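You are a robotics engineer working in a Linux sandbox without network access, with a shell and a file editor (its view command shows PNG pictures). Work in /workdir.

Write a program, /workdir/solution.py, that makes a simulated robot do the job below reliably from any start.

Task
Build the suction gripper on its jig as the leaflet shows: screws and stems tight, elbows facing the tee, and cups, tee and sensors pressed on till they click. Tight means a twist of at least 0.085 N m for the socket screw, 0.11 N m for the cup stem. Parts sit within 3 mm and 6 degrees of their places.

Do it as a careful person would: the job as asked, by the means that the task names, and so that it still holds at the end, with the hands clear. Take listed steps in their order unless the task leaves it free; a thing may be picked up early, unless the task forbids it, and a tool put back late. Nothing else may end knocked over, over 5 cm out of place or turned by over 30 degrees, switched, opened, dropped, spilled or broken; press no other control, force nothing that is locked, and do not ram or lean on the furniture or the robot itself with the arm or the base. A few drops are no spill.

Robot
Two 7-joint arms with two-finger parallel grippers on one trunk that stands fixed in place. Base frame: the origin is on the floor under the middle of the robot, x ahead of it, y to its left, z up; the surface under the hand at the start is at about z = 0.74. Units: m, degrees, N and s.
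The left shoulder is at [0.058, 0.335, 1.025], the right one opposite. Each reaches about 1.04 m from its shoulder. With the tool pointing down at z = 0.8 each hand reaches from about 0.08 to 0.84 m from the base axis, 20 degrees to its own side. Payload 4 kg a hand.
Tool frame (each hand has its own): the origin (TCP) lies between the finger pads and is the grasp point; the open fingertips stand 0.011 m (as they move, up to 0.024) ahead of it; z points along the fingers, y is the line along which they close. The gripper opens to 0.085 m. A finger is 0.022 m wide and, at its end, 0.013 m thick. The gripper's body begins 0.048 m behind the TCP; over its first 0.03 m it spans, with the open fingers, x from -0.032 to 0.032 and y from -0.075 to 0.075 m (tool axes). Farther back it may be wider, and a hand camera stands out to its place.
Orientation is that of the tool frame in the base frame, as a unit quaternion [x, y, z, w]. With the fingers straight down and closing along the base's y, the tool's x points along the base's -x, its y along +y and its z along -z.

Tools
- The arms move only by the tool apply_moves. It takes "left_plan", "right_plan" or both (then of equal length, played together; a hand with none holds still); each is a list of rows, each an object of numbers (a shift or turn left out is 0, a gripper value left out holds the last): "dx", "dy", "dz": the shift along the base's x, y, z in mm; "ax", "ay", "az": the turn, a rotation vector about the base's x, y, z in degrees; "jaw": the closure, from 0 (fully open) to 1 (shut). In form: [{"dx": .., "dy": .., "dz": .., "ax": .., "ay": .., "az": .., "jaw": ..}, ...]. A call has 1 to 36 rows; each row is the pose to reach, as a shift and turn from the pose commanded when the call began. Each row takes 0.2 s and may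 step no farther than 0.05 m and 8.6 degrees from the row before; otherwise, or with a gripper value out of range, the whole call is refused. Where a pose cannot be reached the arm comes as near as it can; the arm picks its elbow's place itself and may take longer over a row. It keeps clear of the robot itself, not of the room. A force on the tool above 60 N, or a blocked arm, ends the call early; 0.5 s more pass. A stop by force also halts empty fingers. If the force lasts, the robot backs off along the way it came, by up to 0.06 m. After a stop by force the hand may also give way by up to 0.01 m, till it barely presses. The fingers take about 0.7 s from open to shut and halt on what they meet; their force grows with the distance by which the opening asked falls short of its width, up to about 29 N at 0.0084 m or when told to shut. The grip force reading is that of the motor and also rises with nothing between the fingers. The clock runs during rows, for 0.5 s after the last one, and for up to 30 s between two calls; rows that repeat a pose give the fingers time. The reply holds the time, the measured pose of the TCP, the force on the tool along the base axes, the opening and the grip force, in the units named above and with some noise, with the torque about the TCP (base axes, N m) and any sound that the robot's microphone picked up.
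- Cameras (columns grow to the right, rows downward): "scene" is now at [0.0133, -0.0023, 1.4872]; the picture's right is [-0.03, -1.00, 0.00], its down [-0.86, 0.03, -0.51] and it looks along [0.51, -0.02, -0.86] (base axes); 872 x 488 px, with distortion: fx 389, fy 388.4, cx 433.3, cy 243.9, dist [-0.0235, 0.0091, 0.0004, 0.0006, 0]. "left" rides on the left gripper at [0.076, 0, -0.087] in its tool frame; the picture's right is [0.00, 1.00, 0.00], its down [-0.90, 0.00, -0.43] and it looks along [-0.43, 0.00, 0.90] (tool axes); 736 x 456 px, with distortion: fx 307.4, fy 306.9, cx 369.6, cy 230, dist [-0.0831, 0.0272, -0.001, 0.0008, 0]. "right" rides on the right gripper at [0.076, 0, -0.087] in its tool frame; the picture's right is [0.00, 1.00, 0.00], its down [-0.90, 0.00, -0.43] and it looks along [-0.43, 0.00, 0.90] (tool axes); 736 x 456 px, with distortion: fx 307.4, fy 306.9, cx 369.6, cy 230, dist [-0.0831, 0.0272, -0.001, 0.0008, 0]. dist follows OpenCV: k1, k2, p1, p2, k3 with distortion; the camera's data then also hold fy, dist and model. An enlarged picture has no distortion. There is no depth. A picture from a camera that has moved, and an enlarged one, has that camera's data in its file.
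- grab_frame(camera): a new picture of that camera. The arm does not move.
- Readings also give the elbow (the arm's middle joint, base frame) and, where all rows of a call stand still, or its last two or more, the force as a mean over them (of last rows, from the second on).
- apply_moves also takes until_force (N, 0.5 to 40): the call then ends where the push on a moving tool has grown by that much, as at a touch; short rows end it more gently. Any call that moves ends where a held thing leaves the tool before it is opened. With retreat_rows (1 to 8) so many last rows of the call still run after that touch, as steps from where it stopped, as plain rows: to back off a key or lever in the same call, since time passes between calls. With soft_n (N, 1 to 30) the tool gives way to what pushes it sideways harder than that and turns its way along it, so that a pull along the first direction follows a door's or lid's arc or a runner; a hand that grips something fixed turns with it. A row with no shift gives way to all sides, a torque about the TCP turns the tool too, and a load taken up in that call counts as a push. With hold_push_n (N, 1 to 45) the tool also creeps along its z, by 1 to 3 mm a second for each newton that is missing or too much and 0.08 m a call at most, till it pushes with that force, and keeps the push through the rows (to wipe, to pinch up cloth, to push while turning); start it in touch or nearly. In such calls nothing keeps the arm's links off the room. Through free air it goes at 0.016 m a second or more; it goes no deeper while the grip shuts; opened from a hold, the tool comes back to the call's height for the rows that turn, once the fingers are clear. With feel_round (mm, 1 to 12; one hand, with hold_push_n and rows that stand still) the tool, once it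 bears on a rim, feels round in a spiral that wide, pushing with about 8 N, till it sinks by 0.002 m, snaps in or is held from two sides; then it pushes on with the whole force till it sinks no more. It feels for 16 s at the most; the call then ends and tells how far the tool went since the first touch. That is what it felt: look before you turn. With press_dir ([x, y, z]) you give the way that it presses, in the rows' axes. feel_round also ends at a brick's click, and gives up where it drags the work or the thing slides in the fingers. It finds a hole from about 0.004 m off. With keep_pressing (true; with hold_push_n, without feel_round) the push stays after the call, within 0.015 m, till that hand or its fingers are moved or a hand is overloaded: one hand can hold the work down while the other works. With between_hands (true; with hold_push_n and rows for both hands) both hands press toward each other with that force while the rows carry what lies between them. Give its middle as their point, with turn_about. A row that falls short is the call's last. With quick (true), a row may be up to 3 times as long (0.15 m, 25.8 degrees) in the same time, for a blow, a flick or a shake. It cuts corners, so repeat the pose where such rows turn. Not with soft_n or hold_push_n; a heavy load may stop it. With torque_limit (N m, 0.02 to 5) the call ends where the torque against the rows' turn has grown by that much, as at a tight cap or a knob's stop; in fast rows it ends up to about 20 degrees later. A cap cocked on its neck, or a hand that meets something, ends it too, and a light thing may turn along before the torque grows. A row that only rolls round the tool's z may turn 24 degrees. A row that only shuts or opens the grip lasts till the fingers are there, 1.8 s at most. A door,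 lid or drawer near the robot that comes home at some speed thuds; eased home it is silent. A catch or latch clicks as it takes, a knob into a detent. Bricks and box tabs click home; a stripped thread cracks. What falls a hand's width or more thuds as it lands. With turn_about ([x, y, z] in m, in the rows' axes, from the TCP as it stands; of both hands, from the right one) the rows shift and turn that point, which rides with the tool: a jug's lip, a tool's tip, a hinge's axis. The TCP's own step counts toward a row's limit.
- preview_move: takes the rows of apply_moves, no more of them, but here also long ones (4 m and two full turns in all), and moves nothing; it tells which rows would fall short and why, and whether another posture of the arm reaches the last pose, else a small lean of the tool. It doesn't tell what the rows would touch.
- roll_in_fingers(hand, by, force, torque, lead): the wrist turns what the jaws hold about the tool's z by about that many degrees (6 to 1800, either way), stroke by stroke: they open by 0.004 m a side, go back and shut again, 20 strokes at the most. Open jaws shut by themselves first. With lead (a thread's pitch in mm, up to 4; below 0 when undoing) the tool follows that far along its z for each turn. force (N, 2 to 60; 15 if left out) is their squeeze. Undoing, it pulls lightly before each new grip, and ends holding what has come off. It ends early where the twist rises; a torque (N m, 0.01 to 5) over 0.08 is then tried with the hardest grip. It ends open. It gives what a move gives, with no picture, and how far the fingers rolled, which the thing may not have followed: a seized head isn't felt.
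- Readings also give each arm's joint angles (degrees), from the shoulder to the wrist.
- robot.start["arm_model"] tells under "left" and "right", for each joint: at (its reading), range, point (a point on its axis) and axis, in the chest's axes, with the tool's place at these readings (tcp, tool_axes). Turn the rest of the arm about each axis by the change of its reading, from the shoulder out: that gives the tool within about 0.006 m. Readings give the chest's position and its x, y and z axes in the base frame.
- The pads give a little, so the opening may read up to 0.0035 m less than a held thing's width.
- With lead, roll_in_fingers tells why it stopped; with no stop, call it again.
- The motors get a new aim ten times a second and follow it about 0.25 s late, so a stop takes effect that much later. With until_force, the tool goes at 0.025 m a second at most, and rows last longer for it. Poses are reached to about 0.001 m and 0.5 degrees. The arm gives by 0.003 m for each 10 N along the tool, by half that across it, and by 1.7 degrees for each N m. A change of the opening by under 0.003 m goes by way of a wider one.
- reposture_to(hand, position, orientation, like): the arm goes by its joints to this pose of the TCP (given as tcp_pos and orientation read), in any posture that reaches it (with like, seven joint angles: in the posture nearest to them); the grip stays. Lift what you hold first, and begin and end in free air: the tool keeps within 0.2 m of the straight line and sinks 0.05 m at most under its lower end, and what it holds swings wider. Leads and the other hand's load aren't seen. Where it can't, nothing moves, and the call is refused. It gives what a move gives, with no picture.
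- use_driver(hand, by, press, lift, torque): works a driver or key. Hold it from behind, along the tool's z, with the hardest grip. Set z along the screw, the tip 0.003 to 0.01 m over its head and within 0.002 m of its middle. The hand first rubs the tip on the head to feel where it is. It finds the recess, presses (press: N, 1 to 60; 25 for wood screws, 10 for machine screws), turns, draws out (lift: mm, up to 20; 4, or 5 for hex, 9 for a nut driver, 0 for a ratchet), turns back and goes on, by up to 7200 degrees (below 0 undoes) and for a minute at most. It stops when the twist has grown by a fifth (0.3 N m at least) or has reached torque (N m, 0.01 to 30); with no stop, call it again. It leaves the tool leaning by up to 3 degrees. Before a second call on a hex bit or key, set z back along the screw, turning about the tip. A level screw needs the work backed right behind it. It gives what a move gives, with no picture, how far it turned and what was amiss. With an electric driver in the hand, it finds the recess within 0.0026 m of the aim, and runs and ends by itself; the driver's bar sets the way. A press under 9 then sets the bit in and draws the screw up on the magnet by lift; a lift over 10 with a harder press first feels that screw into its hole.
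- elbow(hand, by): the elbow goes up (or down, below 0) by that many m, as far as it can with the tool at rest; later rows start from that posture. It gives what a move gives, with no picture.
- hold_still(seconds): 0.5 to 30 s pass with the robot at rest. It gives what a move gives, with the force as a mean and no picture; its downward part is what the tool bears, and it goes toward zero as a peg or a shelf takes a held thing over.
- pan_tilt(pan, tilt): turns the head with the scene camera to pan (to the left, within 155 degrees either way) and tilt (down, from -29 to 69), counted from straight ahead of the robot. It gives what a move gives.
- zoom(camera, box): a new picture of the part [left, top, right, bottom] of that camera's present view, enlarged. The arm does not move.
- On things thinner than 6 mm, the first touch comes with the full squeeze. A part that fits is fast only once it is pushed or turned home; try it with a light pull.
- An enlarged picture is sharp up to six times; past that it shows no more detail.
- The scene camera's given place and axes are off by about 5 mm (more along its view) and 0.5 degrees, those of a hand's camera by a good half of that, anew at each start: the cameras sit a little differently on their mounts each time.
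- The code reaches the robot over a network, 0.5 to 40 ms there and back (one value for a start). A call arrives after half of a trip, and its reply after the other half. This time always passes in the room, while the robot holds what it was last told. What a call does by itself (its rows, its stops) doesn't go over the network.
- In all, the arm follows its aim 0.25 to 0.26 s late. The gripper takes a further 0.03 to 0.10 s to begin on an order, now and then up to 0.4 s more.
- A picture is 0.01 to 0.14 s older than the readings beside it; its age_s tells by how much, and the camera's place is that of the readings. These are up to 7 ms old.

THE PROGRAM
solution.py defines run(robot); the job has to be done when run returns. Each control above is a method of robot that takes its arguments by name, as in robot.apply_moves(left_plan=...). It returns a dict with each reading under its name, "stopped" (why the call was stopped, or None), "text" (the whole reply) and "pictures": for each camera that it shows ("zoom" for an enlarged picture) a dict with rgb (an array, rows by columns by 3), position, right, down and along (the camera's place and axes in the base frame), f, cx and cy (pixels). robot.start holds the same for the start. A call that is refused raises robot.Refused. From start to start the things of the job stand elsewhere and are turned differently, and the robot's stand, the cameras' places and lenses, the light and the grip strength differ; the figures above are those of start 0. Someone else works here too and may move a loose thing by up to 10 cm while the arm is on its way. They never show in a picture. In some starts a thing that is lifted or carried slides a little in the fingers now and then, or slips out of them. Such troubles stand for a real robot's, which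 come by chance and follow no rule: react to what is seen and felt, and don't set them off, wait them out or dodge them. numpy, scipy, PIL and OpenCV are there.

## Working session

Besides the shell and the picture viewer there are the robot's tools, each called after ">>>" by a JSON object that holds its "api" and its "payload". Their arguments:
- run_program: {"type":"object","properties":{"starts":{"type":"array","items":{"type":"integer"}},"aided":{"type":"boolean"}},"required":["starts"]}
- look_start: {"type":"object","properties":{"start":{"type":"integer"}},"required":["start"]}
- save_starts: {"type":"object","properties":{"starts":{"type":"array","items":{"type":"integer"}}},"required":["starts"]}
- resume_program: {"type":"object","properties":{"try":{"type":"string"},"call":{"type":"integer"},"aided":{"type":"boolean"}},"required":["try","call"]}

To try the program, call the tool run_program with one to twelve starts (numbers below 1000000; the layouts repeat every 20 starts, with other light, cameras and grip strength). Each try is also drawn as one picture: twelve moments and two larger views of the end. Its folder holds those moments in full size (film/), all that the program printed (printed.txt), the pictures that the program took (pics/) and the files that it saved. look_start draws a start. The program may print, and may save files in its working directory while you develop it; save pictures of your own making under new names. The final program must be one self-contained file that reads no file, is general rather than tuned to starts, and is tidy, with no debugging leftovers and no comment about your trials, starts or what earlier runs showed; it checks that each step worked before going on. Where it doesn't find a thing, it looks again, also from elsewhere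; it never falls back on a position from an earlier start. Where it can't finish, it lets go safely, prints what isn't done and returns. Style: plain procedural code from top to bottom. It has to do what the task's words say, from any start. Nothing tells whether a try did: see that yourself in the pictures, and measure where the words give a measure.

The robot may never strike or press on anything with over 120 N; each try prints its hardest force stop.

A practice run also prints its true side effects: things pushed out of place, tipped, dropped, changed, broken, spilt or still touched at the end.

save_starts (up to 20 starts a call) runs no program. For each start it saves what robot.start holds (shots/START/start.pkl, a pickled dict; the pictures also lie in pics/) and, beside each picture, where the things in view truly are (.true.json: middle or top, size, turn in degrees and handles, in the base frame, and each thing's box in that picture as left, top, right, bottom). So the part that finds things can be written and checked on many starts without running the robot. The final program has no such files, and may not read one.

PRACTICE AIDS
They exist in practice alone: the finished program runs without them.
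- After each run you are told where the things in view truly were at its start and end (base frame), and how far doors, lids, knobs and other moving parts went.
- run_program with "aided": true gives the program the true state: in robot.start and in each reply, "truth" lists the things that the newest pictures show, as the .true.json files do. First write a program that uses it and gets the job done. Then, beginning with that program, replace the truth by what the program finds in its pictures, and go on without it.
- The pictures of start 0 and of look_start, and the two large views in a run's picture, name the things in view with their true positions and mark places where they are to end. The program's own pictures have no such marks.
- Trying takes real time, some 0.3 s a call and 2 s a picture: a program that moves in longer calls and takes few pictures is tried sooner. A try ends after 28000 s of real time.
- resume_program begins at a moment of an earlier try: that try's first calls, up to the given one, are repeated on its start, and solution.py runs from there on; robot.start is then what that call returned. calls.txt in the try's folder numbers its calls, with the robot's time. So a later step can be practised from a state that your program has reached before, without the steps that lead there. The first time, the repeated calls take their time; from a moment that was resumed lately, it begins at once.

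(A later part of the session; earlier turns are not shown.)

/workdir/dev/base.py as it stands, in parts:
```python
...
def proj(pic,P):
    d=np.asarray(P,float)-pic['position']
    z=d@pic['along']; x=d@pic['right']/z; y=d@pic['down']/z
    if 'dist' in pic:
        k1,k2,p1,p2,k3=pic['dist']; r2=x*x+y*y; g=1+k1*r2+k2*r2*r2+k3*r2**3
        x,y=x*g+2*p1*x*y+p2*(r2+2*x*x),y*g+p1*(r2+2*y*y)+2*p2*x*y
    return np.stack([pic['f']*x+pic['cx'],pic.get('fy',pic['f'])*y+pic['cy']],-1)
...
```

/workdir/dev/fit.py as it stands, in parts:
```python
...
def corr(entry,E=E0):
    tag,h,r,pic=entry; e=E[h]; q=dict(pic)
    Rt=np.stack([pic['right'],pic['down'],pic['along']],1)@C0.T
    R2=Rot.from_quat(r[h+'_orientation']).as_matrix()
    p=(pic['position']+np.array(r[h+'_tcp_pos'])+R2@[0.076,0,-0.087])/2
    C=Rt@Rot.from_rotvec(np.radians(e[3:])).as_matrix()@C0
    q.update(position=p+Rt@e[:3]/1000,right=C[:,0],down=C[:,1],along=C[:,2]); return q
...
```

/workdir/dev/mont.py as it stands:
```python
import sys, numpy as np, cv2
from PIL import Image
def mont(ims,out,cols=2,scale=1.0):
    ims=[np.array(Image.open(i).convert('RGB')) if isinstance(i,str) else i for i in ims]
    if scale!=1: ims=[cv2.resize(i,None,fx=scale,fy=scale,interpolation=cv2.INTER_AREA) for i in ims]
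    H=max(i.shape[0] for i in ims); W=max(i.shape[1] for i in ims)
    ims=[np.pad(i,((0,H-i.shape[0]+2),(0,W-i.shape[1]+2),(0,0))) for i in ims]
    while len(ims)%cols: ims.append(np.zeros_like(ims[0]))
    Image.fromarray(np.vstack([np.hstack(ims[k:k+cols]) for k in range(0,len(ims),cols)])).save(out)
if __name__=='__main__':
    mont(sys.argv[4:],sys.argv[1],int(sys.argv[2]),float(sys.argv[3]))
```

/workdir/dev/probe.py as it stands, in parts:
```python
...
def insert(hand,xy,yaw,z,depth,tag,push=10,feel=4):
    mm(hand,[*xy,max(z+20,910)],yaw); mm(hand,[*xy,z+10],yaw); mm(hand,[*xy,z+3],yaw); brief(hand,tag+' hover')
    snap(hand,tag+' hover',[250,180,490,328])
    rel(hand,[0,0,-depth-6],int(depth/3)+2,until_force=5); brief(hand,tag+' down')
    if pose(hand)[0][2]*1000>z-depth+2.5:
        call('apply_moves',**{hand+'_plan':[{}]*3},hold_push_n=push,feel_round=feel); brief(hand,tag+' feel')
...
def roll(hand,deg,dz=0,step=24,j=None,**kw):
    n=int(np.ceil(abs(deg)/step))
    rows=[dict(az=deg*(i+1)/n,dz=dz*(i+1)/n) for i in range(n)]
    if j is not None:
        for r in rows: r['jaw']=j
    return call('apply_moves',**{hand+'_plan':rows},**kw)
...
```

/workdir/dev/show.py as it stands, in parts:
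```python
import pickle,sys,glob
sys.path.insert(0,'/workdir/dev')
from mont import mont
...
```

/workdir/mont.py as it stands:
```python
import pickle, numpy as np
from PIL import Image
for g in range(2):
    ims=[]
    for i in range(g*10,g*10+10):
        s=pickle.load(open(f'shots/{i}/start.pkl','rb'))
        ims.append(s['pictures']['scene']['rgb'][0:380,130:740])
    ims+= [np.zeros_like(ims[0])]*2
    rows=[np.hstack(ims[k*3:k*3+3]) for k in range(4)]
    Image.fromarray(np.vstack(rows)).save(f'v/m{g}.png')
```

View /workdir/v/a.png

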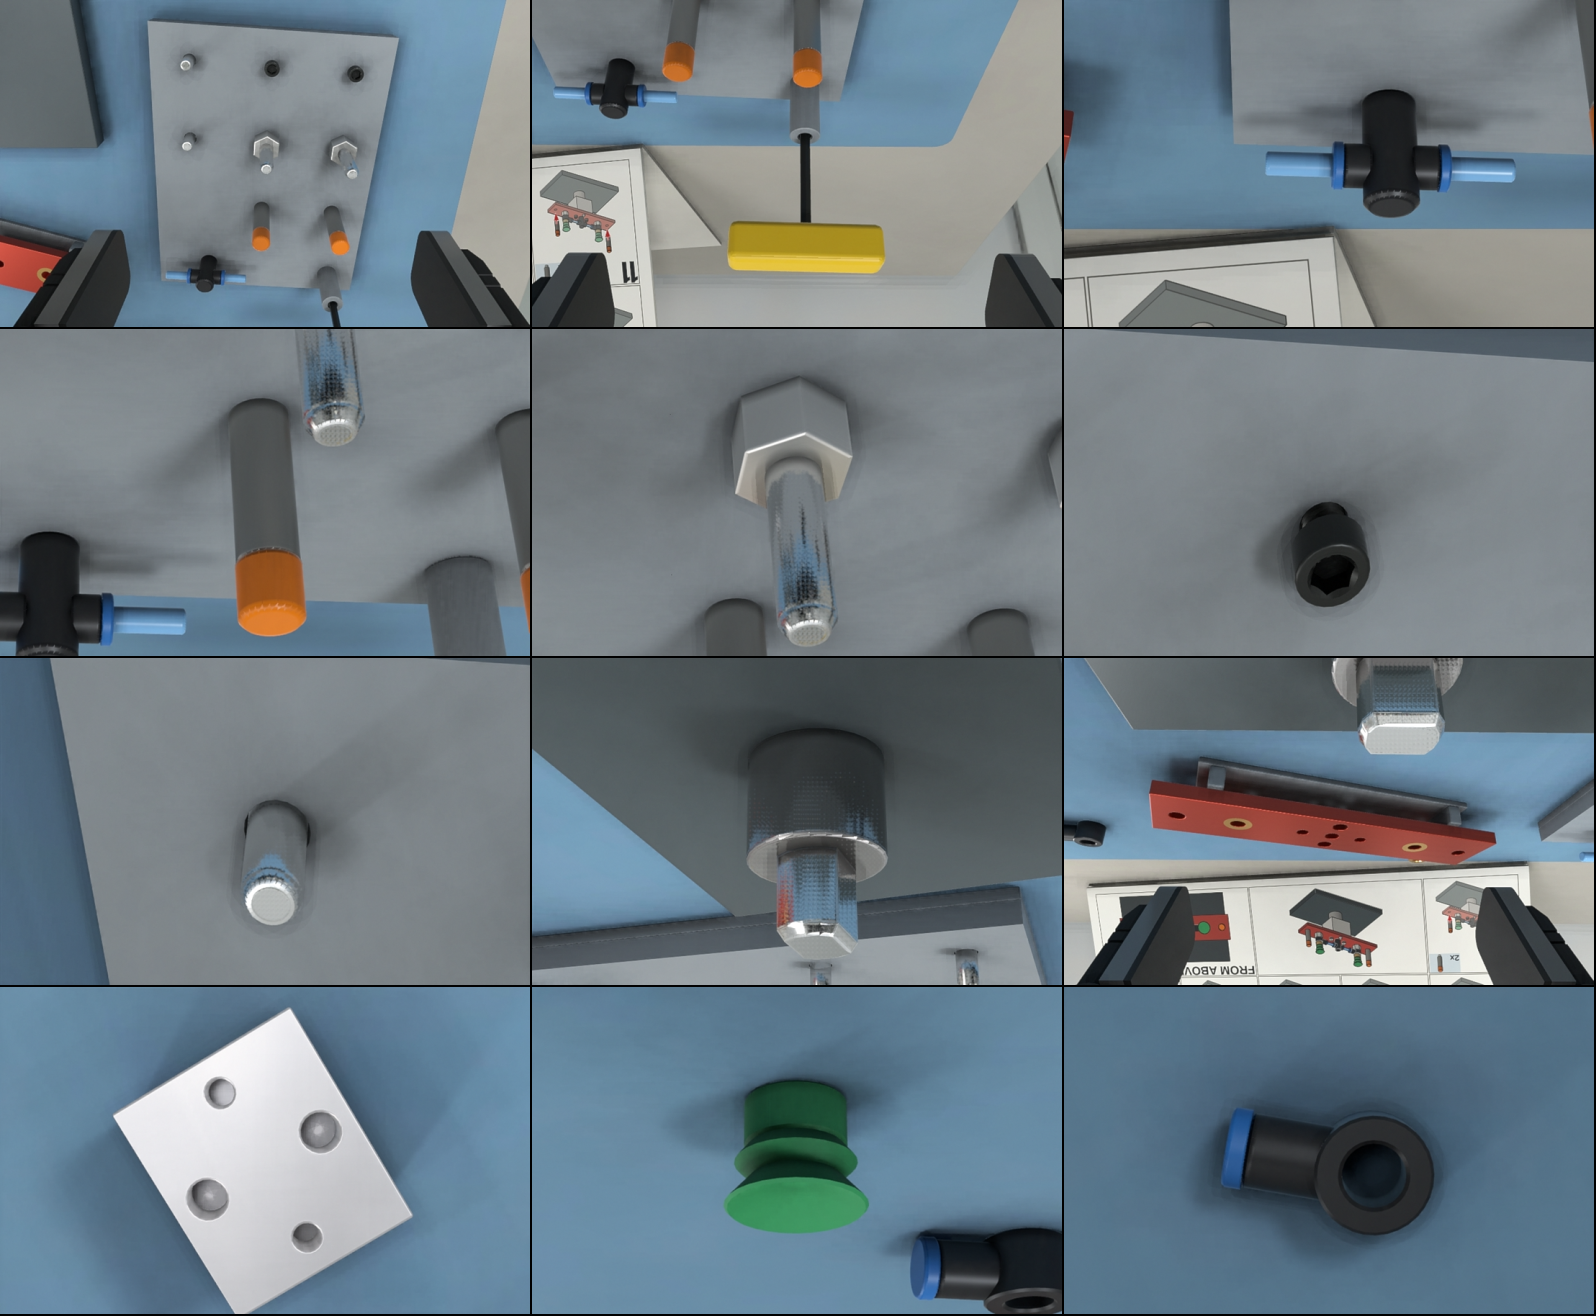

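View /workdir/v/b.png

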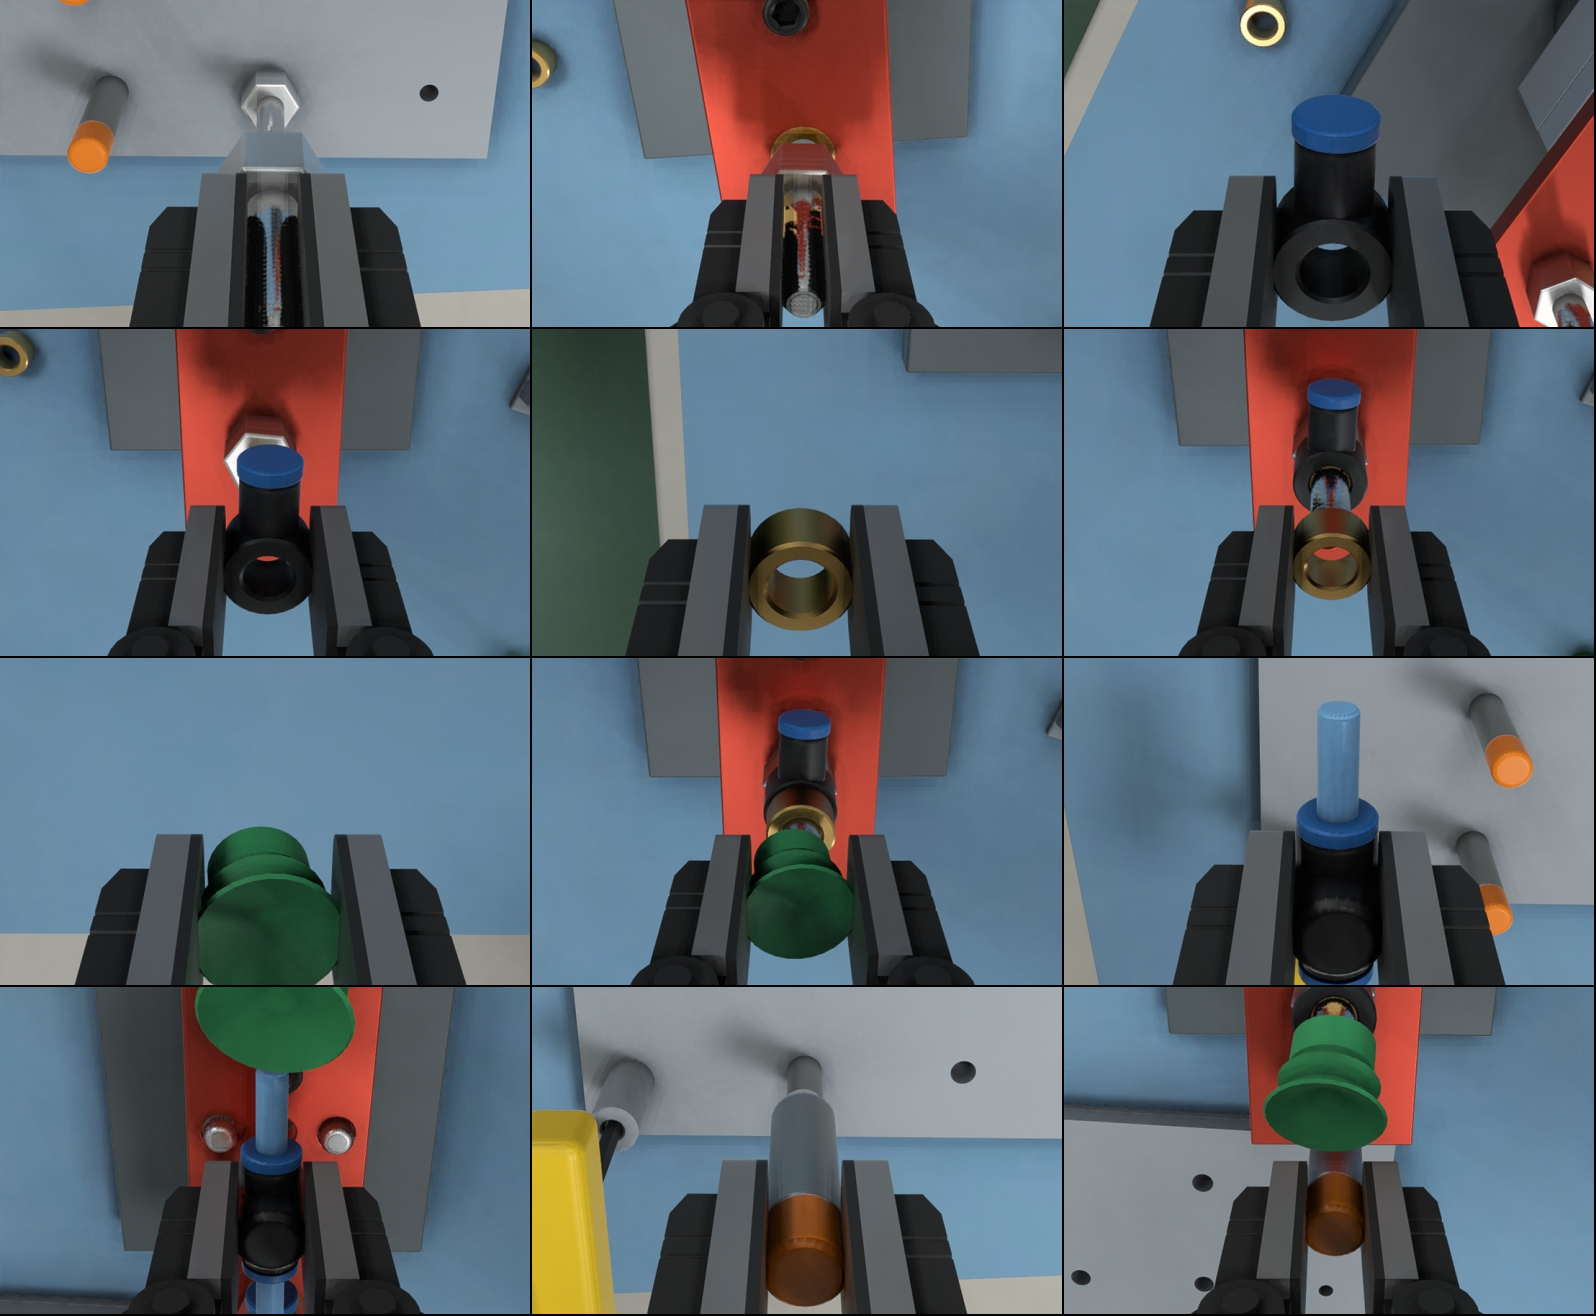

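```bash
mkdir -p /workdir/src; cd /workdir; cat > src/a_geometry.py <<'EOF'
"""Builds the suction gripper on its jig, in the order of the leaflet.

Lengths are in mm, angles in degrees, and a pose is a 4 x 4 matrix in the base frame.
A part's own frame has its origin in the middle of its foot and z up, as it sits when built in.
"""
import cv2
import numpy as np
from scipy import ndimage
from scipy.spatial.transform import Rotation

inv = np.linalg.inv
norm = np.linalg.norm


# ---------------------------------------------------------------- poses

def pose(x=0.0, y=0.0, z=0.0, yaw=0.0, pitch=0.0, roll=0.0):
    result = np.eye(4)
    result[:3, :3] = Rotation.from_euler("ZYX", [yaw, pitch, roll], degrees=True).as_matrix()
    result[:3, 3] = x, y, z
    return result


def nudged(start, shift=(0, 0, 0), turn=(0, 0, 0)):
    """The pose shifted, and turned about its own origin, both along the outer axes."""
    result = start.copy()
    result[:3, :3] = Rotation.from_rotvec(np.radians(turn)).as_matrix() @ start[:3, :3]
    result[:3, 3] += shift
    return result


def at_height(start, z):
    return nudged(start, (0, 0, z - start[2, 3]))


def turn_between(start, end):
    return np.degrees(Rotation.from_matrix(end[:3, :3] @ start[:3, :3].T).as_rotvec())


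def carried(frame, points):
    return np.asarray(points, float) @ frame[:3, :3].T + frame[:3, 3]


def unit(vectors):
    return vectors / np.maximum(norm(vectors, axis=-1, keepdims=True), 1e-9)


def heading(vector):
    return np.degrees(np.arctan2(vector[1], vector[0]))


def angle_between(a, b):
    return np.degrees(np.arccos(np.clip(unit(np.asarray(a, float)) @ unit(np.asarray(b, float)), -1, 1)))


def lean(frame):
    return angle_between(frame[:3, 2], (0, 0, 1))


def wrapped(angle, period=360.0):
    return (angle + period / 2) % period - period / 2


# ---------------------------------------------------------------- shapes
# A shape is a set of convex bodies: "planes" bound them, "skin" holds points on them
# (place, normal, colour) and "edges" holds points on their edges (place, direction,
# the normals of the two faces, and whether the edge shows only as an outline).

SIDES = 24
PLAIN, DARK, RED, GREEN, BLUE, BRASS, ORANGE = range(7)


def body(lower, upper, colour):
    count = len(lower)
    step = np.clip(np.ptp(np.vstack([lower, upper]), axis=0).max() / 40, 1.0, 4.0)
    lower_next, upper_next = np.roll(lower, -1, 0), np.roll(upper, -1, 0)
    sides = unit(np.cross(lower_next - lower, upper - lower))
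    down, up = np.array([0.0, 0, -1]), np.array([0.0, 0, 1])
    planes = np.vstack([np.c_[sides, (sides * lower).sum(1)], [*down, -lower[0, 2]], [*up, upper[0, 2]]])
    edges, skin = [], []
    for i in range(count):
        for a, b, other, smooth in ((lower[i], lower_next[i], down, 0), (upper[i], upper_next[i], up, 0),
                                    (lower[i], upper[i], sides[i - 1], count == SIDES)):
            edges += [[*p, *unit(b - a), *sides[i], *other, smooth] for p in spaced(a, b, step)]
        if count < SIDES or i % 2:
            for a, b in zip(spaced(lower[i], lower_next[i], 3 * step), spaced(upper[i], upper_next[i], 3 * step)):
                skin += [[*p, *sides[i], colour] for p in spaced(a, b, 3 * step)]
            for rim, normal in ((lower, down), (upper, up)):
                skin.append([*(0.85 * rim[i] + 0.15 * rim.mean(0)), *normal, colour])
    return dict(planes=np.pad(planes, ((0, SIDES - count), (0, 0)), mode="edge")[None], edges=np.array(edges),
                skin=np.array(skin), corners=np.vstack([lower, upper]))


def spaced(a, b, step):
    count = max(int(norm(b - a) / step + 0.5), 1)
    return a + np.outer((np.arange(count) + 0.5) / count, b - a)


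def polygon(radius, z, count=SIDES):
    angles = (np.arange(count) + 0.5) * 2 * np.pi / count
    radius = radius / np.cos(np.pi / count) ** (0.5 if count == SIDES else 1)
    return np.c_[radius * np.cos(angles), radius * np.sin(angles), np.full(count, z)]


def rod(radius, z0, z1, colour=PLAIN, top_radius=None, count=SIDES):
    return body(polygon(radius, z0, count), polygon(top_radius or radius, z1, count), colour)


def box(x0, x1, y0, y1, z0, z1, colour=PLAIN):
    corners = np.array([[x0, y0], [x1, y0], [x1, y1], [x0, y1]], float)
    return body(np.c_[corners, np.full(4, z0)], np.c_[corners, np.full(4, z1)], colour)


def circle(x, y, z, radius, facing=1):
    """The rim of a hole, or a mark, on a face that looks up (1) or down (-1)."""
    angles = np.linspace(0, 2 * np.pi, SIDES, endpoint=False)
    edges = [[x + radius * np.cos(a), y + radius * np.sin(a), z, -np.sin(a), np.cos(a), 0,
              0, 0, facing, 0, 0, facing, 0] for a in angles]
    return dict(NOTHING, edges=np.array(edges))


NOTHING = dict(planes=np.zeros((0, SIDES + 2, 4)), edges=np.zeros((0, 13)), skin=np.zeros((0, 7)),
               corners=np.zeros((0, 3)))


def joined(*shapes):
    return {key: np.concatenate([shape[key] for shape in (NOTHING, *shapes)]) for key in NOTHING}


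def placed(shape, frame):
    turn, shift = frame[:3, :3].T, frame[:3, 3]
    normals = shape["planes"][..., :3] @ turn
    edges, skin = shape["edges"], shape["skin"]
    return dict(planes=np.dstack([normals, shape["planes"][..., 3] + normals @ shift]),
                edges=np.c_[edges[:, :3] @ turn + shift, (edges[:, 3:12].reshape(-1, 3) @ turn).reshape(-1, 9),
                            edges[:, 12]],
                skin=np.c_[skin[:, :3] @ turn + shift, skin[:, 3:6] @ turn, skin[:, 6]],
                corners=shape["corners"] @ turn + shift)


def in_sight(points, eye, planes):
    """Tells for each point whether no body stands between it and the eye."""
    if not len(planes) or not len(points):
        return np.ones(len(points), bool)
    flat = planes.reshape(-1, 4).astype(np.float32)
    at_point = points.astype(np.float32) @ flat[:, :3].T - flat[:, 3] + 0.2
    at_eye = flat[:, :3] @ eye.astype(np.float32) - flat[:, 3]
    fall = at_point - at_eye
    crossing = at_point / np.where(fall == 0, np.float32(1e-6), fall)
    shape = (len(points), *planes.shape[:2])
    enters = np.where(fall > 0, crossing, np.float32(0)).reshape(shape).max(2)
    leaves = np.where(fall <= 0, crossing, np.float32(1)).reshape(shape).min(2)
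    return ~(np.maximum(enters, 0) < np.minimum(leaves, 1)).any(1)


def outline(shape, frame, eye, screen=NOTHING, most=500):
    """The shape's edges that the eye can see when it stands at this pose, in the shape's frame."""
    edges = shape["edges"]
    own_eye = carried(inv(frame), eye)
    ray = own_eye - edges[:, :3]
    first, second = (ray * edges[:, 6:9]).sum(1) > 0, (ray * edges[:, 9:12]).sum(1) > 0
    edges = thinned(edges[np.where(edges[:, 12] > 0, first ^ second, first | second)], most)
    edges = edges[in_sight(edges[:, :3], own_eye, shape["planes"])]
    return edges[in_sight(carried(frame, edges[:, :3]), eye, screen["planes"]), :6]


def thinned(rows, most):
    return rows if len(rows) <= most else rows[np.linspace(0, len(rows) - 1, most).astype(int)]


def gap(points, planes):
    """The least distance from the points to the bodies; below 0 where a point is inside one."""
    if not len(planes) or not len(points):
        return np.inf
    flat = planes.reshape(-1, 4).astype(np.float32)
    beyond = points.astype(np.float32) @ flat[:, :3].T - flat[:, 3]
    return float(beyond.reshape(len(points), *planes.shape[:2]).max(2).min())

EOF
cat > src/c_vision.py <<'EOF'

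# ---------------------------------------------------------------- finding shapes in pictures

def project(picture, points):
    local = carried(inv(picture["camera"]), points)
    return local[..., :2] / np.maximum(local[..., 2:], 1.0) * picture["f"] + picture["centre"]


def sampled(image, pixels, border=cv2.BORDER_CONSTANT):
    pixels = np.clip(pixels, -9999, 9999).astype(np.float32)
    return cv2.remap(image, pixels[..., 0], pixels[..., 1], cv2.INTER_LINEAR, borderMode=border)


def pixels_per_mm(picture, point):
    return picture["f"] / max(carried(inv(picture["camera"]), point)[2], 1.0)


def drawn(picture, edges, frame):
    """Where these edges fall in the picture, and their directions there."""
    pixels = project(picture, carried(frame, edges[:, :3]))
    return pixels, unit(project(picture, carried(frame, edges[:, :3] + 0.1 * edges[:, 3:6])) - pixels)


def within(picture, pixels, margin=4):
    return ((pixels > margin) & (pixels < np.array(picture["rgb"].shape[1::-1]) - margin)).all(-1)


def tones(picture):
    if "tones" not in picture:
        picture["tones"] = cv2.GaussianBlur(np.sqrt(picture["rgb"].astype(np.float32) + 4), (0, 0), 1.0)
    return picture["tones"]


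def edge_field(picture, blur):
    """For each pixel, the doubled direction of the edges near it, weak ones counting almost as strong ones."""
    if "field" not in picture:
        across, along = (cv2.Sobel(tones(picture), cv2.CV_32F, *order) / 8 for order in ((1, 0), (0, 1)))
        field = np.dstack([(across ** 2 - along ** 2).sum(2), 2 * (across * along).sum(2)])
        strength = np.sqrt(norm(field, axis=2, keepdims=True)) + 1e-6
        picture["field"] = field / (strength * (strength + 0.15))
    return cv2.GaussianBlur(picture["field"], (0, 0), blur)


def edge_offsets(picture, pixels, directions, reach):
    """How far beside each pixel the picture has an edge of that direction, and whether it has one."""
    normals = directions[:, ::-1] * (1, -1)
    steps = np.arange(-reach - 2, reach + 2.01, 0.5)
    line = pixels[:, None] + steps[None, :, None] * normals[:, None]
    profile = sum(sampled(tones(picture), line + aside * directions[:, None], cv2.BORDER_REPLICATE)
                  for aside in (-3, -1.5, 0, 1.5, 3)) / 5
    slope = 2 * norm(ndimage.gaussian_filter1d(profile, 1.2, axis=1, order=1, mode="nearest"), axis=2)
    before, here, after = slope[:, 3:-5], slope[:, 4:-4], slope[:, 5:-3]
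    merit = np.where((here >= before) & (here >= after) & (here > 0.07), here / (here + 0.3), 0)
    best = np.argmax(merit * np.exp(-(steps[4:-4] / reach) ** 2), axis=1)
    rows = np.arange(len(pixels))
    before, here, after = before[rows, best], here[rows, best], after[rows, best]
    offsets = steps[4:-4][best] + 0.25 * (before - after) / np.minimum(before - 2 * here + after, -1e-6)
    return offsets, normals, merit[rows, best] * within(picture, pixels)


def fitted(pictures, shape, guess, slack, screen=NOTHING, reach=2.0, prior=None):
    """Moves the shape from the guess on to the edges in the pictures.

    slack holds how far it may be from the prior: three shifts and three turns along the outer axes.
    Gives the pose, and the share of the shape's visible edges that the pictures bear out.
    """
    prior = guess if prior is None else prior
    slack = np.maximum(np.array(slack, float), 1e-3)
    frame, share = guess, 0.0
    for stage in (1.0, 0.6, 0.35, 0.15, 0.0):
        rows, wants, merits, widths = [], [], [], []
        for picture in pictures:
            edges = outline(shape, frame, picture["camera"][:3, 3], screen, 900)
            pixels, directions = drawn(picture, edges, frame)
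            shown = within(picture, pixels)
            if shown.sum() < 6:
                continue
            edges, pixels, directions = edges[shown], pixels[shown], directions[shown]
            points = carried(frame, edges[:, :3])
            scale = pixels_per_mm(picture, points.mean(0))
            width = max(stage * reach * scale, 0.35 * scale, 2.0)
            offsets, normals, merit = edge_offsets(picture, pixels, directions, np.ceil(width))
            pull = np.stack([((project(picture, points + axis * 0.01) - pixels) * normals).sum(1) * 100
                             for axis in np.eye(3)], 1)
            rows.append(np.c_[pull, np.radians(np.cross(points - frame[:3, 3], pull))])
            wants.append(offsets)
            merits.append(merit)
            widths.append(np.full(len(merit), width))
        if not rows:
            return guess, 0.0
        rows, wants, merits, widths = (np.concatenate(item) for item in (rows, wants, merits, widths))
        astray = np.r_[frame[:3, 3] - prior[:3, 3], turn_between(prior, frame)]
        step = np.zeros(6)
        for _ in range(8):
            weights = merits / (1 + (3 * (wants - rows @ step) / widths) ** 2) ** 2 / widths ** 2
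            weights *= min(1.0, 150 / len(weights))
            step = np.linalg.solve(rows.T * weights @ rows + np.diag(slack ** -2),
                                   rows.T * weights @ wants - astray / slack ** 2)
        frame = nudged(frame, step[:3], step[3:])
        share = float(np.mean(np.minimum(merits * 2.5, 1) * (np.abs(wants - rows @ step) < 0.55 * widths)))
    return frame, share

EOF
cat > dev/lib.py <<'EOF'
import sys,pickle,glob,json,time
sys.path.insert(0,'/workdir/dev')
from mont import mont
for _f in sorted(glob.glob('/workdir/src/[a-z]_*.py')): exec(compile(open(_f).read(),_f,'exec'))
np.set_printoptions(suppress=True,precision=2,linewidth=170)
def oldpic(entry):
    import fit as F
    q=F.corr(entry); c=np.eye(4); c[:3,:3]=np.stack([q['right'],q['down'],q['along']],1); c[:3,3]=q['position']*1000
    return dict(rgb=q['rgb'],camera=c,f=q['f'],centre=np.array([q['cx'],q['cy']]))
def overlay(pic,shape,frame,screen=NOTHING,im=None,col=(255,0,255),crop=None,size=None):
    im=pic['rgb'].copy() if im is None else im
    e=outline(shape,frame,pic['camera'][:3,3],screen,1500); px=drawn(pic,e,frame)[0] if len(e) else np.zeros((0,2))
    k=1;o=np.zeros(2)
    if crop:
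        c=project(pic,carried(frame,shape['corners'])); m=(c.min(0)+c.max(0))/2; half=np.ptp(c,axis=0).max()/2*crop; k=size/2/half; o=m-half
        im=cv2.warpAffine(im,np.array([[k,0,-o[0]*k],[0,k,-o[1]*k]]),(size,size),flags=cv2.INTER_CUBIC)
    for u,v in (px-o)*k:
        if abs(u)<5000 and abs(v)<5000: cv2.circle(im,(int(round(u*16)),int(round(v*16))),14,col,-1,cv2.LINE_AA,4)
    return im
def label(im,t):
    im=np.ascontiguousarray(im); cv2.putText(im,t,(3,14),0,0.45,(0,0,0),3); cv2.putText(im,t,(3,14),0,0.45,(255,255,0),1); return im
def desc(T): return '(%.1f %.1f %.1f) yaw %.1f lean %.1f'%(*T[:3,3],heading(T[:3,0]),lean(T))
EOF
cat > src/b_parts.py <<'EOF'

# ---------------------------------------------------------------- the parts

def both(make):
    return joined(make(-1), make(1))


def sideways(shape, z, yaw=0):
    return placed(shape, pose(z=z, yaw=yaw, pitch=90))


BLOCK = joined(box(-26, 26, -22, 22, 0, 40), circle(0, 0, 0, 10.3, -1),
               both(lambda s: joined(circle(18 * s, 0, 40, 3.3), circle(0, 14 * s, 40, 4.4))))
DOWEL = joined(rod(3, 0, 1.5, top_radius=4), rod(4, 1.5, 22.5), rod(4, 22.5, 24, top_radius=3))
BAR = joined(box(-100, 100, -21.8, 21.8, 0, 8, RED), both(lambda f: joined(
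    circle(0, 0, 4 + 4 * f, 4.28, f),
    *(circle(s * x, s * y, 4 + 4 * f, r, f) for s in (-1, 1)
      for x, y, r in ((18, 0, 3.5), (0, 14, 4.4), (55, 0, 4.28), (55, 0, 7.8), (87, 0, 4.28))))))
SCREW = joined(rod(3, 0, 14, DARK), rod(5, 14, 20, DARK))
STEM = joined(rod(4, 0, 8), rod(8.5, 8, 20, count=6), rod(4.2, 20, 48.5), rod(4.2, 48.5, 50, top_radius=3))
ELBOW = joined(rod(9, 0, 13, DARK), circle(0, 0, 13, 5.2), circle(0, 0, 0, 5.2, -1),
               sideways(joined(rod(6, 6, 20, DARK), rod(6.3, 20, 23, BLUE)), 6.5))
SPACER = joined(rod(8, 0, 10, BRASS), circle(0, 0, 10, 5.2), circle(0, 0, 0, 5.2, -1))
CUP = joined(rod(8, 0, 8, GREEN), rod(7, 8, 11, GREEN, 9.5), rod(9.5, 11, 13.5, GREEN, 7), rod(7, 13.5, 17.5, GREEN, 11),
             rod(11, 17.5, 18, GREEN))
TEE = joined(rod(4, 0, 8), rod(7, 8, 36, DARK), both(lambda s: sideways(joined(
    rod(5.5, 4, 13, DARK), rod(6, 13, 15, BLUE), rod(3, 15, 31)), 25.5, 90 + 90 * s)))
SENSOR = joined(rod(4, 0, 8), rod(6, 8, 41), rod(6, 41, 53, ORANGE))

EOF
cat > dev/an8.py <<'EOF'
from lib import *
L=pickle.load(open('runs/005_start0/log.pkl','rb'))
tray=box(380,620,150,370,740,755)
ims=[]
for i,sh,T in ((3,TEE,pose(572,219,747,87)),(4,SENSOR,pose(521,262,747)),(5,STEM,pose(466,265,747,-3)),(6,SCREW,pose(411,269,745)),(7,DOWEL,pose(408,215,745)),(14,CUP,pose(538,-176,740)),(15,CUP,pose(538,-176,740)),(16,ELBOW,pose(602.2,-130.1,740,-100)),(17,ELBOW,pose(602.2,-130.1,740,-100))):
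    p=oldpic(L[i]); t=time.time(); T2,q=fitted([p],sh,T,[2,2,.5,.5,.5,3],tray,2.5); print(i,desc(T2),round(q,2),round(time.time()-t,3))
    ims.append(overlay(p,sh,T2,tray,crop=1.1,size=480))
mont(ims,'v/a.png',3)
EOF
python3 dev/an8.py
```

```text
3 (570.1 219.4 746.8) yaw 86.6 lean 0.1 0.53 0.029
4 (519.6 262.1 746.8) yaw -0.0 lean 0.1 0.75 0.015
5 (465.0 265.6 747.0) yaw -2.8 lean 0.0 0.44 0.018
6 (411.8 268.9 745.0) yaw -0.0 lean 0.0 0.72 0.009
7 (407.4 214.5 745.0) yaw 0.1 lean 0.0 0.75 0.011
14 (536.5 -176.2 739.7) yaw 0.1 lean 0.0 0.51 0.026
15 (537.0 -176.5 739.7) yaw -0.0 lean 0.0 0.97 0.017
16 (601.8 -129.8 739.8) yaw -99.6 lean 0.1 0.61 0.018
17 (603.1 -130.5 739.9) yaw -99.7 lean 0.0 0.72 0.016
```

View /workdir/v/a.png

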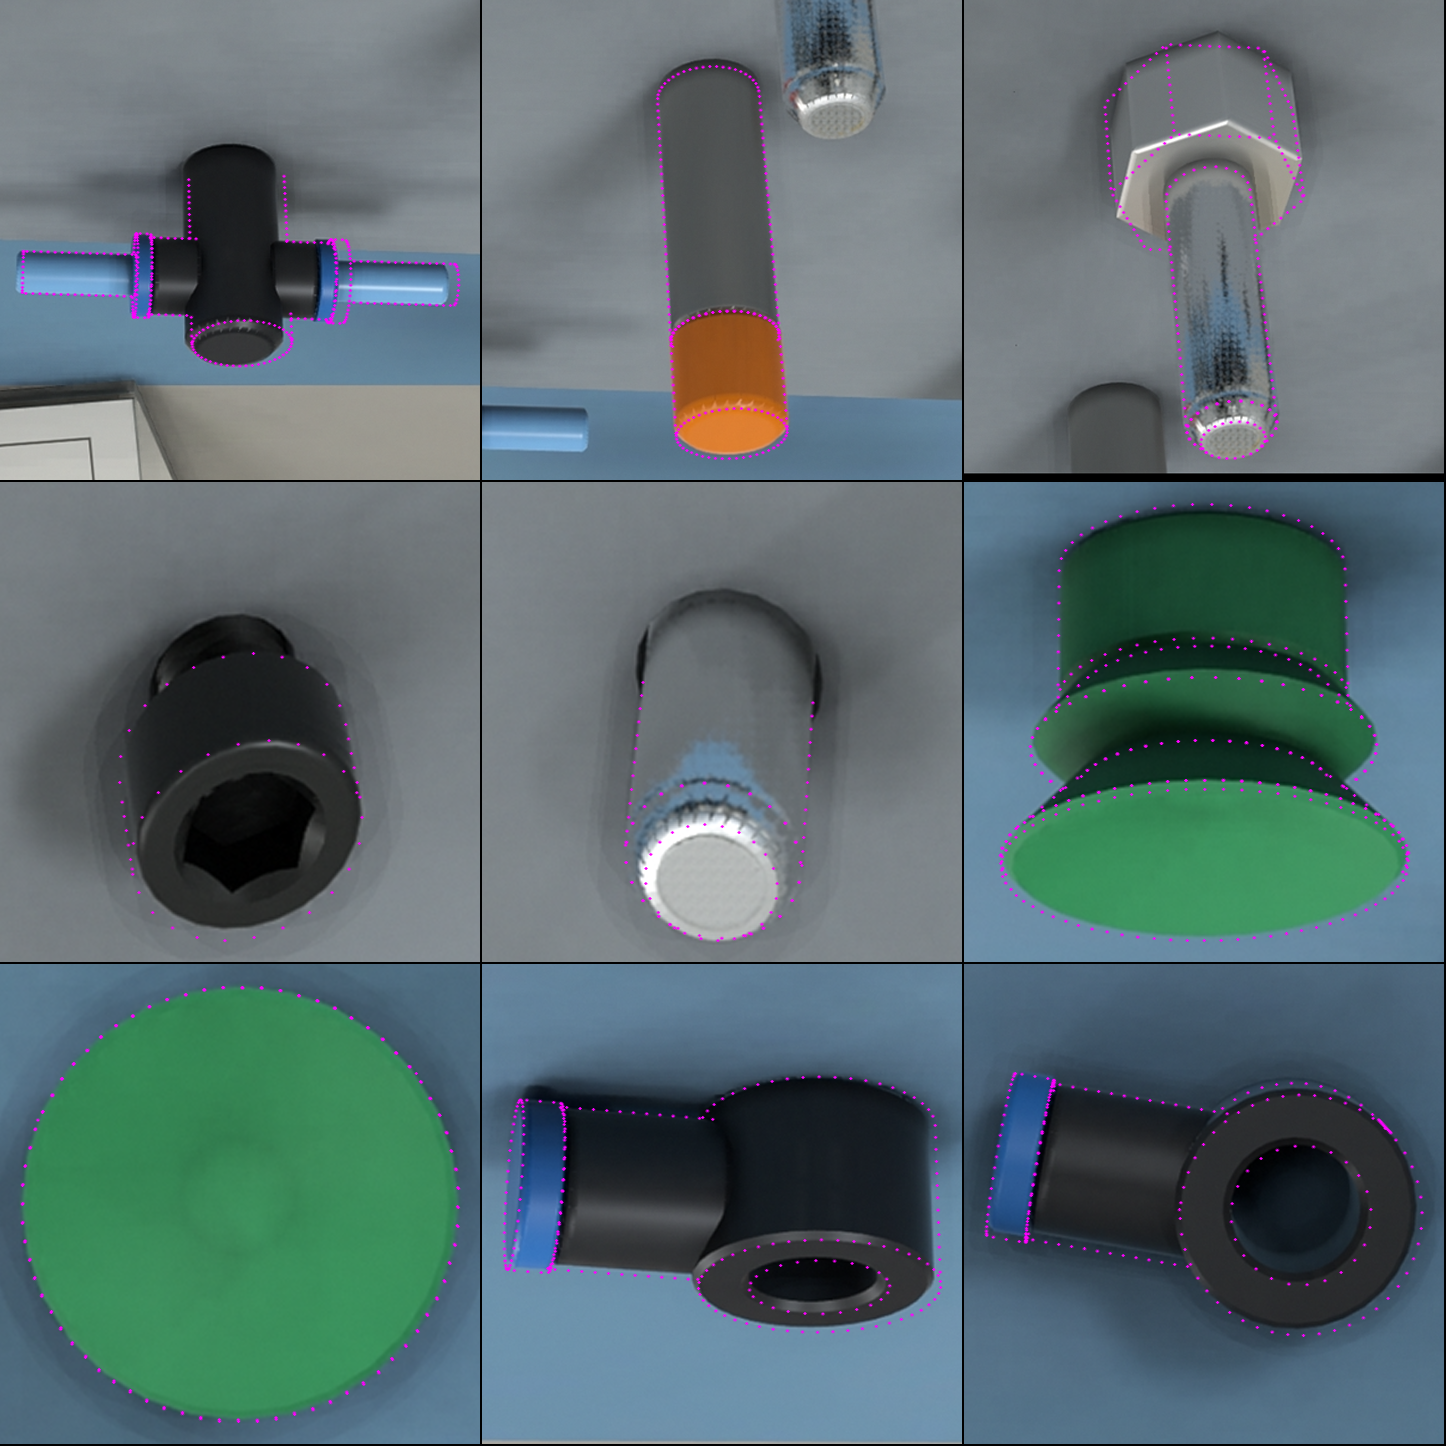

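```bash
cd /workdir; python3 - <<'EOF'
s=open('src/a_geometry.py').read()
a=s.index('SIDES = 24'); b=s.index('def joined(')
s=s[:a]+'''SIDES = 20
PLAIN, DARK, RED, GREEN, BLUE, BRASS, ORANGE = range(7)
NOTHING = dict(planes=np.zeros((0, SIDES + 2, 4)), edges=np.zeros((0, 13)), skin=np.zeros((0, 7)),
               corners=np.zeros((0, 3)))


def spaced(a, b, step):
    count = max(int(norm(np.subtract(b, a)) / step + 0.5), 1)
    return a + np.outer((np.arange(count) + 0.5) / count, np.subtract(b, a))


def around(count, radius, z):
    angles = np.arange(count) * 2 * np.pi / count
    return np.c_[radius * np.cos(angles), radius * np.sin(angles), np.full(count, z)]


def rows_of(*columns):
    count = max(len(column) for column in columns if np.ndim(column) == 2)
    return np.hstack([np.broadcast_to(column, (count, np.shape(column)[-1])) for column in columns])


def bounds(lower, upper):
    sides = unit(np.cross(np.roll(lower, -1, 0) - lower, upper - lower))
    planes = np.vstack([np.c_[sides, (sides * lower).sum(1)], [0, 0, -1, -lower[0, 2]], [0, 0, 1, upper[0, 2]]])
    return np.pad(planes, ((0, SIDES - len(lower)), (0, 0)), mode="edge")


def prism(lower, upper, colour=PLAIN):
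    """The body between two level polygons."""
    planes = bounds(lower, upper)
    step = np.clip(np.ptp(np.vstack([lower, upper]), axis=0).max() / 50, 0.8, 4.0)
    edges, skin = [], []
    for i in range(len(lower)):
        j = (i + 1) % len(lower)
        for a, b, other in ((lower[i], lower[j], (0, 0, -1)), (upper[i], upper[j], (0, 0, 1)),
                            (lower[j], upper[j], planes[j, :3])):
            edges.append(rows_of(spaced(a, b, step), unit(b - a), planes[i, :3], other, [0]))
        for a, b in zip(spaced(lower[i], lower[j], 4 * step), spaced(upper[i], upper[j], 4 * step)):
            skin.append(rows_of(spaced(a, b, 4 * step), planes[i, :3], [colour]))
            for rim, level, facing in ((a, lower, -1), (b, upper, 1)):
                skin.append(rows_of([0.7 * rim + 0.3 * level.mean(0)], (0, 0, facing), [colour]))
    return dict(planes=planes[None], edges=np.vstack(edges), skin=np.vstack(skin), corners=np.vstack([lower, upper]))


def box(x0, x1, y0, y1, z0, z1, colour=PLAIN):
    corners = np.array([[x0, y0], [x1, y0], [x1, y1], [x0, y1]], float)
    return prism(rows_of(corners, [z0]), rows_of(corners, [z1]), colour)


def turned(*profile, step=0.8):
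    """A round body from its profile, foot first: (radius, height), with a colour wherever a new one begins."""
    points = np.array([point[:2] for point in profile], float)
    normals = np.vstack([(0, -1), unit(np.diff(points, axis=0))[:, ::-1] * (1, -1), (0, 1)])
    planes, edges, skin, corners, colour = [], [], [], [], PLAIN
    for i, (radius, z) in enumerate(points):
        count = int(2 * np.pi * radius / step)
        soft = normals[i] @ normals[i + 1] > 0.5 and not (i and len(profile[i]) > 2)
        colour = profile[i][2] if len(profile[i]) > 2 else colour
        edges.append(rows_of(around(count, radius, z), np.cross((0, 0, 1), around(count, 1, 0)),
                             around(count, *normals[i]), around(count, *normals[i + 1]), [soft]))
        corners.append(around(8, radius, z))
        if i in (0, len(points) - 1):
            skin.append(rows_of(around(12, 0.8 * radius, z), (0, 0, 1 if i else -1), [colour]))
        if i + 1 < len(points) and points[i + 1, 1] > z:
            planes.append(bounds(around(SIDES, radius, z), around(SIDES, *points[i + 1])))
            faces = around(96, *normals[i + 1])[1::2]
            slope = unit(points[i + 1] - points[i])
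            for point in spaced(points[i], points[i + 1], step):
                edges.append(rows_of(around(48, *point), around(48, *slope), faces, np.roll(faces, 1, 0), [1]))
            for point in spaced(points[i], points[i + 1], 4 * step):
                skin.append(rows_of(around(12, *point), around(12, *normals[i + 1]), [colour]))
    return dict(planes=np.array(planes), edges=np.vstack(edges), skin=np.vstack(skin), corners=np.vstack(corners))


def circle(x, y, z, radius, facing=1, step=1.0):
    """The rim of a hole, or a mark, on a face that looks up (1) or down (-1)."""
    count = int(2 * np.pi * radius / step)
    return dict(NOTHING, edges=rows_of(around(count, radius, z) + (x, y, 0), np.cross((0, 0, 1), around(count, 1, 0)),
                                       (0, 0, facing), (0, 0, facing), [0]))


'''+s[b:]
open('src/a_geometry.py','w').write(s)
EOF
cat > src/b_parts.py <<'EOF'

# ---------------------------------------------------------------- the parts

def both(make):
    return joined(make(-1), make(1))


def sideways(shape, z, yaw=0):
    return placed(shape, pose(z=z, yaw=yaw, pitch=90))


BLOCK = joined(box(-26, 26, -22, 22, 0, 40), circle(0, 0, 0, 10.3, -1),
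               both(lambda s: joined(circle(18 * s, 0, 40, 3.3), circle(0, 14 * s, 40, 4.4))))
DOWEL = turned((2.8, 0), (4, 1.8), (4, 22.2), (2.8, 24))
BAR = joined(box(-100, 100, -21.8, 21.8, 0, 8, RED), both(lambda f: joined(
    circle(0, 0, 4 + 4 * f, 4.28, f, 2),
    *(circle(s * x, s * y, 4 + 4 * f, r, f, 2) for s in (-1, 1)
      for x, y, r in ((18, 0, 3.5), (0, 14, 4.4), (55, 0, 4.28), (55, 0, 7.8), (87, 0, 4.28))))))
SCREW = turned((3, 0, DARK), (3, 14), (5, 14), (5, 19.4), (4.4, 20))
STEM = joined(turned((4, 0), (4, 8)), prism(around(6, 9.8, 8), around(6, 9.8, 20)), turned((4.3, 20), (4.3, 48), (3, 50)))
ELBOW = joined(turned((8.3, 0, DARK), (9, 0.7), (9, 12.3), (8.3, 13)), circle(0, 0, 13, 5.4), circle(0, 0, 0, 5.4, -1),
               sideways(turned((6, 6, DARK), (6, 20), (6.3, 20.2, BLUE), (6.3, 23)), 6.5))
SPACER = joined(turned((8, 0, BRASS), (8, 10)), circle(0, 0, 10, 5.2), circle(0, 0, 0, 5.2, -1))
CUP = turned((8, 0, GREEN), (8, 7.6), (7, 8), (9.5, 10.6), (7, 13.5), (11, 17.8))
TEE = joined(turned((4, 0), (4, 8), (7, 8, DARK), (7, 35), (6, 36)), both(lambda s: sideways(
    turned((5.5, 4, DARK), (5.5, 12.5), (6, 12.7, BLUE), (6, 14.5), (3, 14.5, PLAIN), (3, 30.5)), 25.5, 90 + 90 * s)))
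SENSOR = turned((4, 0), (4, 8), (6, 8), (6, 41, ORANGE), (6, 52), (5, 53))

EOF
cat > src/d_arms.py <<'EOF'

# ---------------------------------------------------------------- the arms

HANDS = ("left", "right")
SIDE = dict(left=1, right=-1)
OTHER = dict(left="right", right="left")
WIDE = 85.0
STATE = {}


def act(control, **arguments):
    reply = getattr(STATE["robot"], control)(**arguments)
    if "left_tcp_pos" in reply:
        STATE["reading"] = reply
    return reply


def reading(hand, name):
    return np.array(STATE["reading"][f"{hand}_{name}"], float)


def tool(hand):
    result = pose(*reading(hand, "tcp_pos") * 1000)
    result[:3, :3] = Rotation.from_quat(reading(hand, "orientation")).as_matrix()
    return result


def opening(hand):
    return float(reading(hand, "opening")) * 1000


def downward(x, y, z, yaw):
    return pose(x, y, z, yaw, 180)


def tool_yaw(frame):
    return heading(frame[:3, 1]) - 90


def tip(width):
    """How far the fingertips stand ahead of the tool's origin at this opening."""
    return np.sqrt(57.15 ** 2 - (width / 2 - 5.9) ** 2) - 32.77


def jaw(width):
    return float(np.clip((85.3 - width) / 85.7, 0, 1))


def posture(hand, goal, margin=8):
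    """Joint angles that reach the pose with the elbow up and a little outward, or None."""
    model = STATE["robot"].start["arm_model"][hand]
    joints = np.array(model["point"]) * 1000
    upper, fore = norm(joints[3] - joints[1]), norm(joints[5] - joints[3])
    shoulder = joints[1] + np.array(STATE["robot"].start["chest position"]) * 1000
    span = goal[:3, 3] - goal[:3, 2] * norm(np.array(model["tcp"]) * 1000 - joints[5]) - shoulder
    if not abs(upper - fore) + 1 < norm(span) < upper + fore - 12:
        return None
    bend = 180 - np.degrees(np.arccos((upper ** 2 + fore ** 2 - span @ span) / (2 * upper * fore)))
    lift = np.degrees(np.arcsin(fore * np.sin(np.radians(bend)) / norm(span)))
    limits = np.array(model["range"])
    for swivel in (20, 35, 5, 50, -10):
        arm = Rotation.from_euler("ZYZY", [0, 0, 0, 0]) if False else (
            Rotation.from_euler("ZYZ", [heading(span), angle_between(span, (0, 0, 1)), -SIDE[hand] * swivel], degrees=True)
            * Rotation.from_euler("y", -lift, degrees=True))
        wrist = (arm * Rotation.from_euler("y", bend, degrees=True)).inv() * Rotation.from_matrix(goal[:3, :3])
        angles = np.r_[arm.as_euler("ZYZ", degrees=True), bend, wrist.as_euler("ZYZ", degrees=True) + (0, 0, 180)]
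        angles = wrapped(angles * (-SIDE[hand], 1, SIDE[hand], 1, SIDE[hand], 1, SIDE[hand]))
        if (angles > limits[:, 0] + margin).all() and (angles < limits[:, 1] - margin).all():
            return angles
    return None

EOF
sed -i 's/Rotation.from_euler("ZYZY", \[0, 0, 0, 0\]) if False else (/(/' src/d_arms.py
cat > dev/an9.py <<'EOF'
from lib import *
import types
s=pickle.load(open('shots/0/start.pkl','rb')); s['arm_model']=pickle.load(open('runs/016_start0/arm.pkl','rb'))
STATE['robot']=types.SimpleNamespace(start=s); STATE['reading']=s
for h in HANDS: print(posture(h,tool(h)),reading(h,'joint angles'))
for yaw in range(-40,360,20): print(yaw,posture('left',downward(410,50,860,yaw)),posture('right',downward(410,50,860,-yaw)))
EOF
python3 dev/an9.py
```

```text
[-13.56  30.21 -36.25  81.78  17.89  73.91 156.07] [-18.8  33.7 -45.7  80.9  24.2  75.5 151.9]
[ -3.55  29.92 -36.83  84.31  18.44  71.93 144.75] [ -8.   32.8 -44.2  83.3  23.2  73.2 141.7]
-40 [ 16.67  35.64 -34.   101.    24.79  51.   158.39] [ 30.43  41.96 -29.53  86.61  23.    57.54 153.9 ]
-20 [ 16.67  35.64 -34.   101.    24.79  51.   138.39] [ 30.43  41.96 -29.53  86.61  23.    57.54 133.9 ]
0 [ 16.67  35.64 -34.   101.    24.79  51.   118.39] [ 30.43  41.96 -29.53  86.61  23.    57.54 113.9 ]
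20 [ 16.67  35.64 -34.   101.    24.79  51.    98.39] [ 30.43  41.96 -29.53  86.61  23.    57.54  93.9 ]
40 [ 16.67  35.64 -34.   101.    24.79  51.    78.39] [ 30.43  41.96 -29.53  86.61  23.    57.54  73.9 ]
60 [ 16.67  35.64 -34.   101.    24.79  51.    58.39] [ 30.43  41.96 -29.53  86.61  23.    57.54  53.9 ]
80 [ 16.67  35.64 -34.   101.    24.79  51.    38.39] [ 30.43  41.96 -29.53  86.61  23.    57.54  33.9 ]
100 [ 16.67  35.64 -34.   101.    24.79  51.    18.39] [ 30.43  41.96 -29.53  86.61  23.    57.54  13.9 ]
120 [ 16.67  35.64 -34.   101.    24.79  51.    -1.61] [ 30.43  41.96 -29.53  86.61  23.    57.54  -6.1 ]
140 [ 16.67  35.64 -34.   101.    24.79  51.   -21.61] [ 30.43  41.96 -29.53  86.61  23.    57.54 -26.1 ]
160 [ 16.67  35.64 -34.   101.    24.79  51.   -41.61] [ 30.43  41.96 -29.53  86.61  23.    57.54 -46.1 ]
180 [ 16.67  35.64 -34.   101.    24.79  51.   -61.61] [ 30.43  41.96 -29.53  86.61  23.    57.54 -66.1 ]
200 [ 16.67  35.64 -34.   101.    24.79  51.   -81.61] [ 30.43  41.96 -29.53  86.61  23.    57.54 -86.1 ]
220 [  16.67   35.64  -34.    101.     24.79   51.   -101.61] [  30.43   41.96  -29.53   86.61   23.     57.54 -106.1 ]
240 [  16.67   35.64  -34.    101.     24.79   51.   -121.61] [  30.43   41.96  -29.53   86.61   23.     57.54 -126.1 ]
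260 [  16.67   35.64  -34.    101.     24.79   51.   -141.61] [  30.43   41.96  -29.53   86.61   23.     57.54 -146.1 ]
280 [  16.67   35.64  -34.    101.     24.79   51.   -161.61] [  30.43   41.96  -29.53   86.61   23.     57.54 -166.1 ]
300 [  5.56  42.44 -54.09 101.    40.11  58.04 164.87] [ 20.82  47.47 -48.6   86.61  38.15  63.49 162.37]
320 [ 16.67  35.64 -34.   101.    24.79  51.   158.39] [ 30.43  41.96 -29.53  86.61  23.    57.54 153.9 ]
340 [ 16.67  35.64 -34.   101.    24.79  51.   138.39] [ 30.43  41.96 -29.53  86.61  23.    57.54 133.9 ]
```

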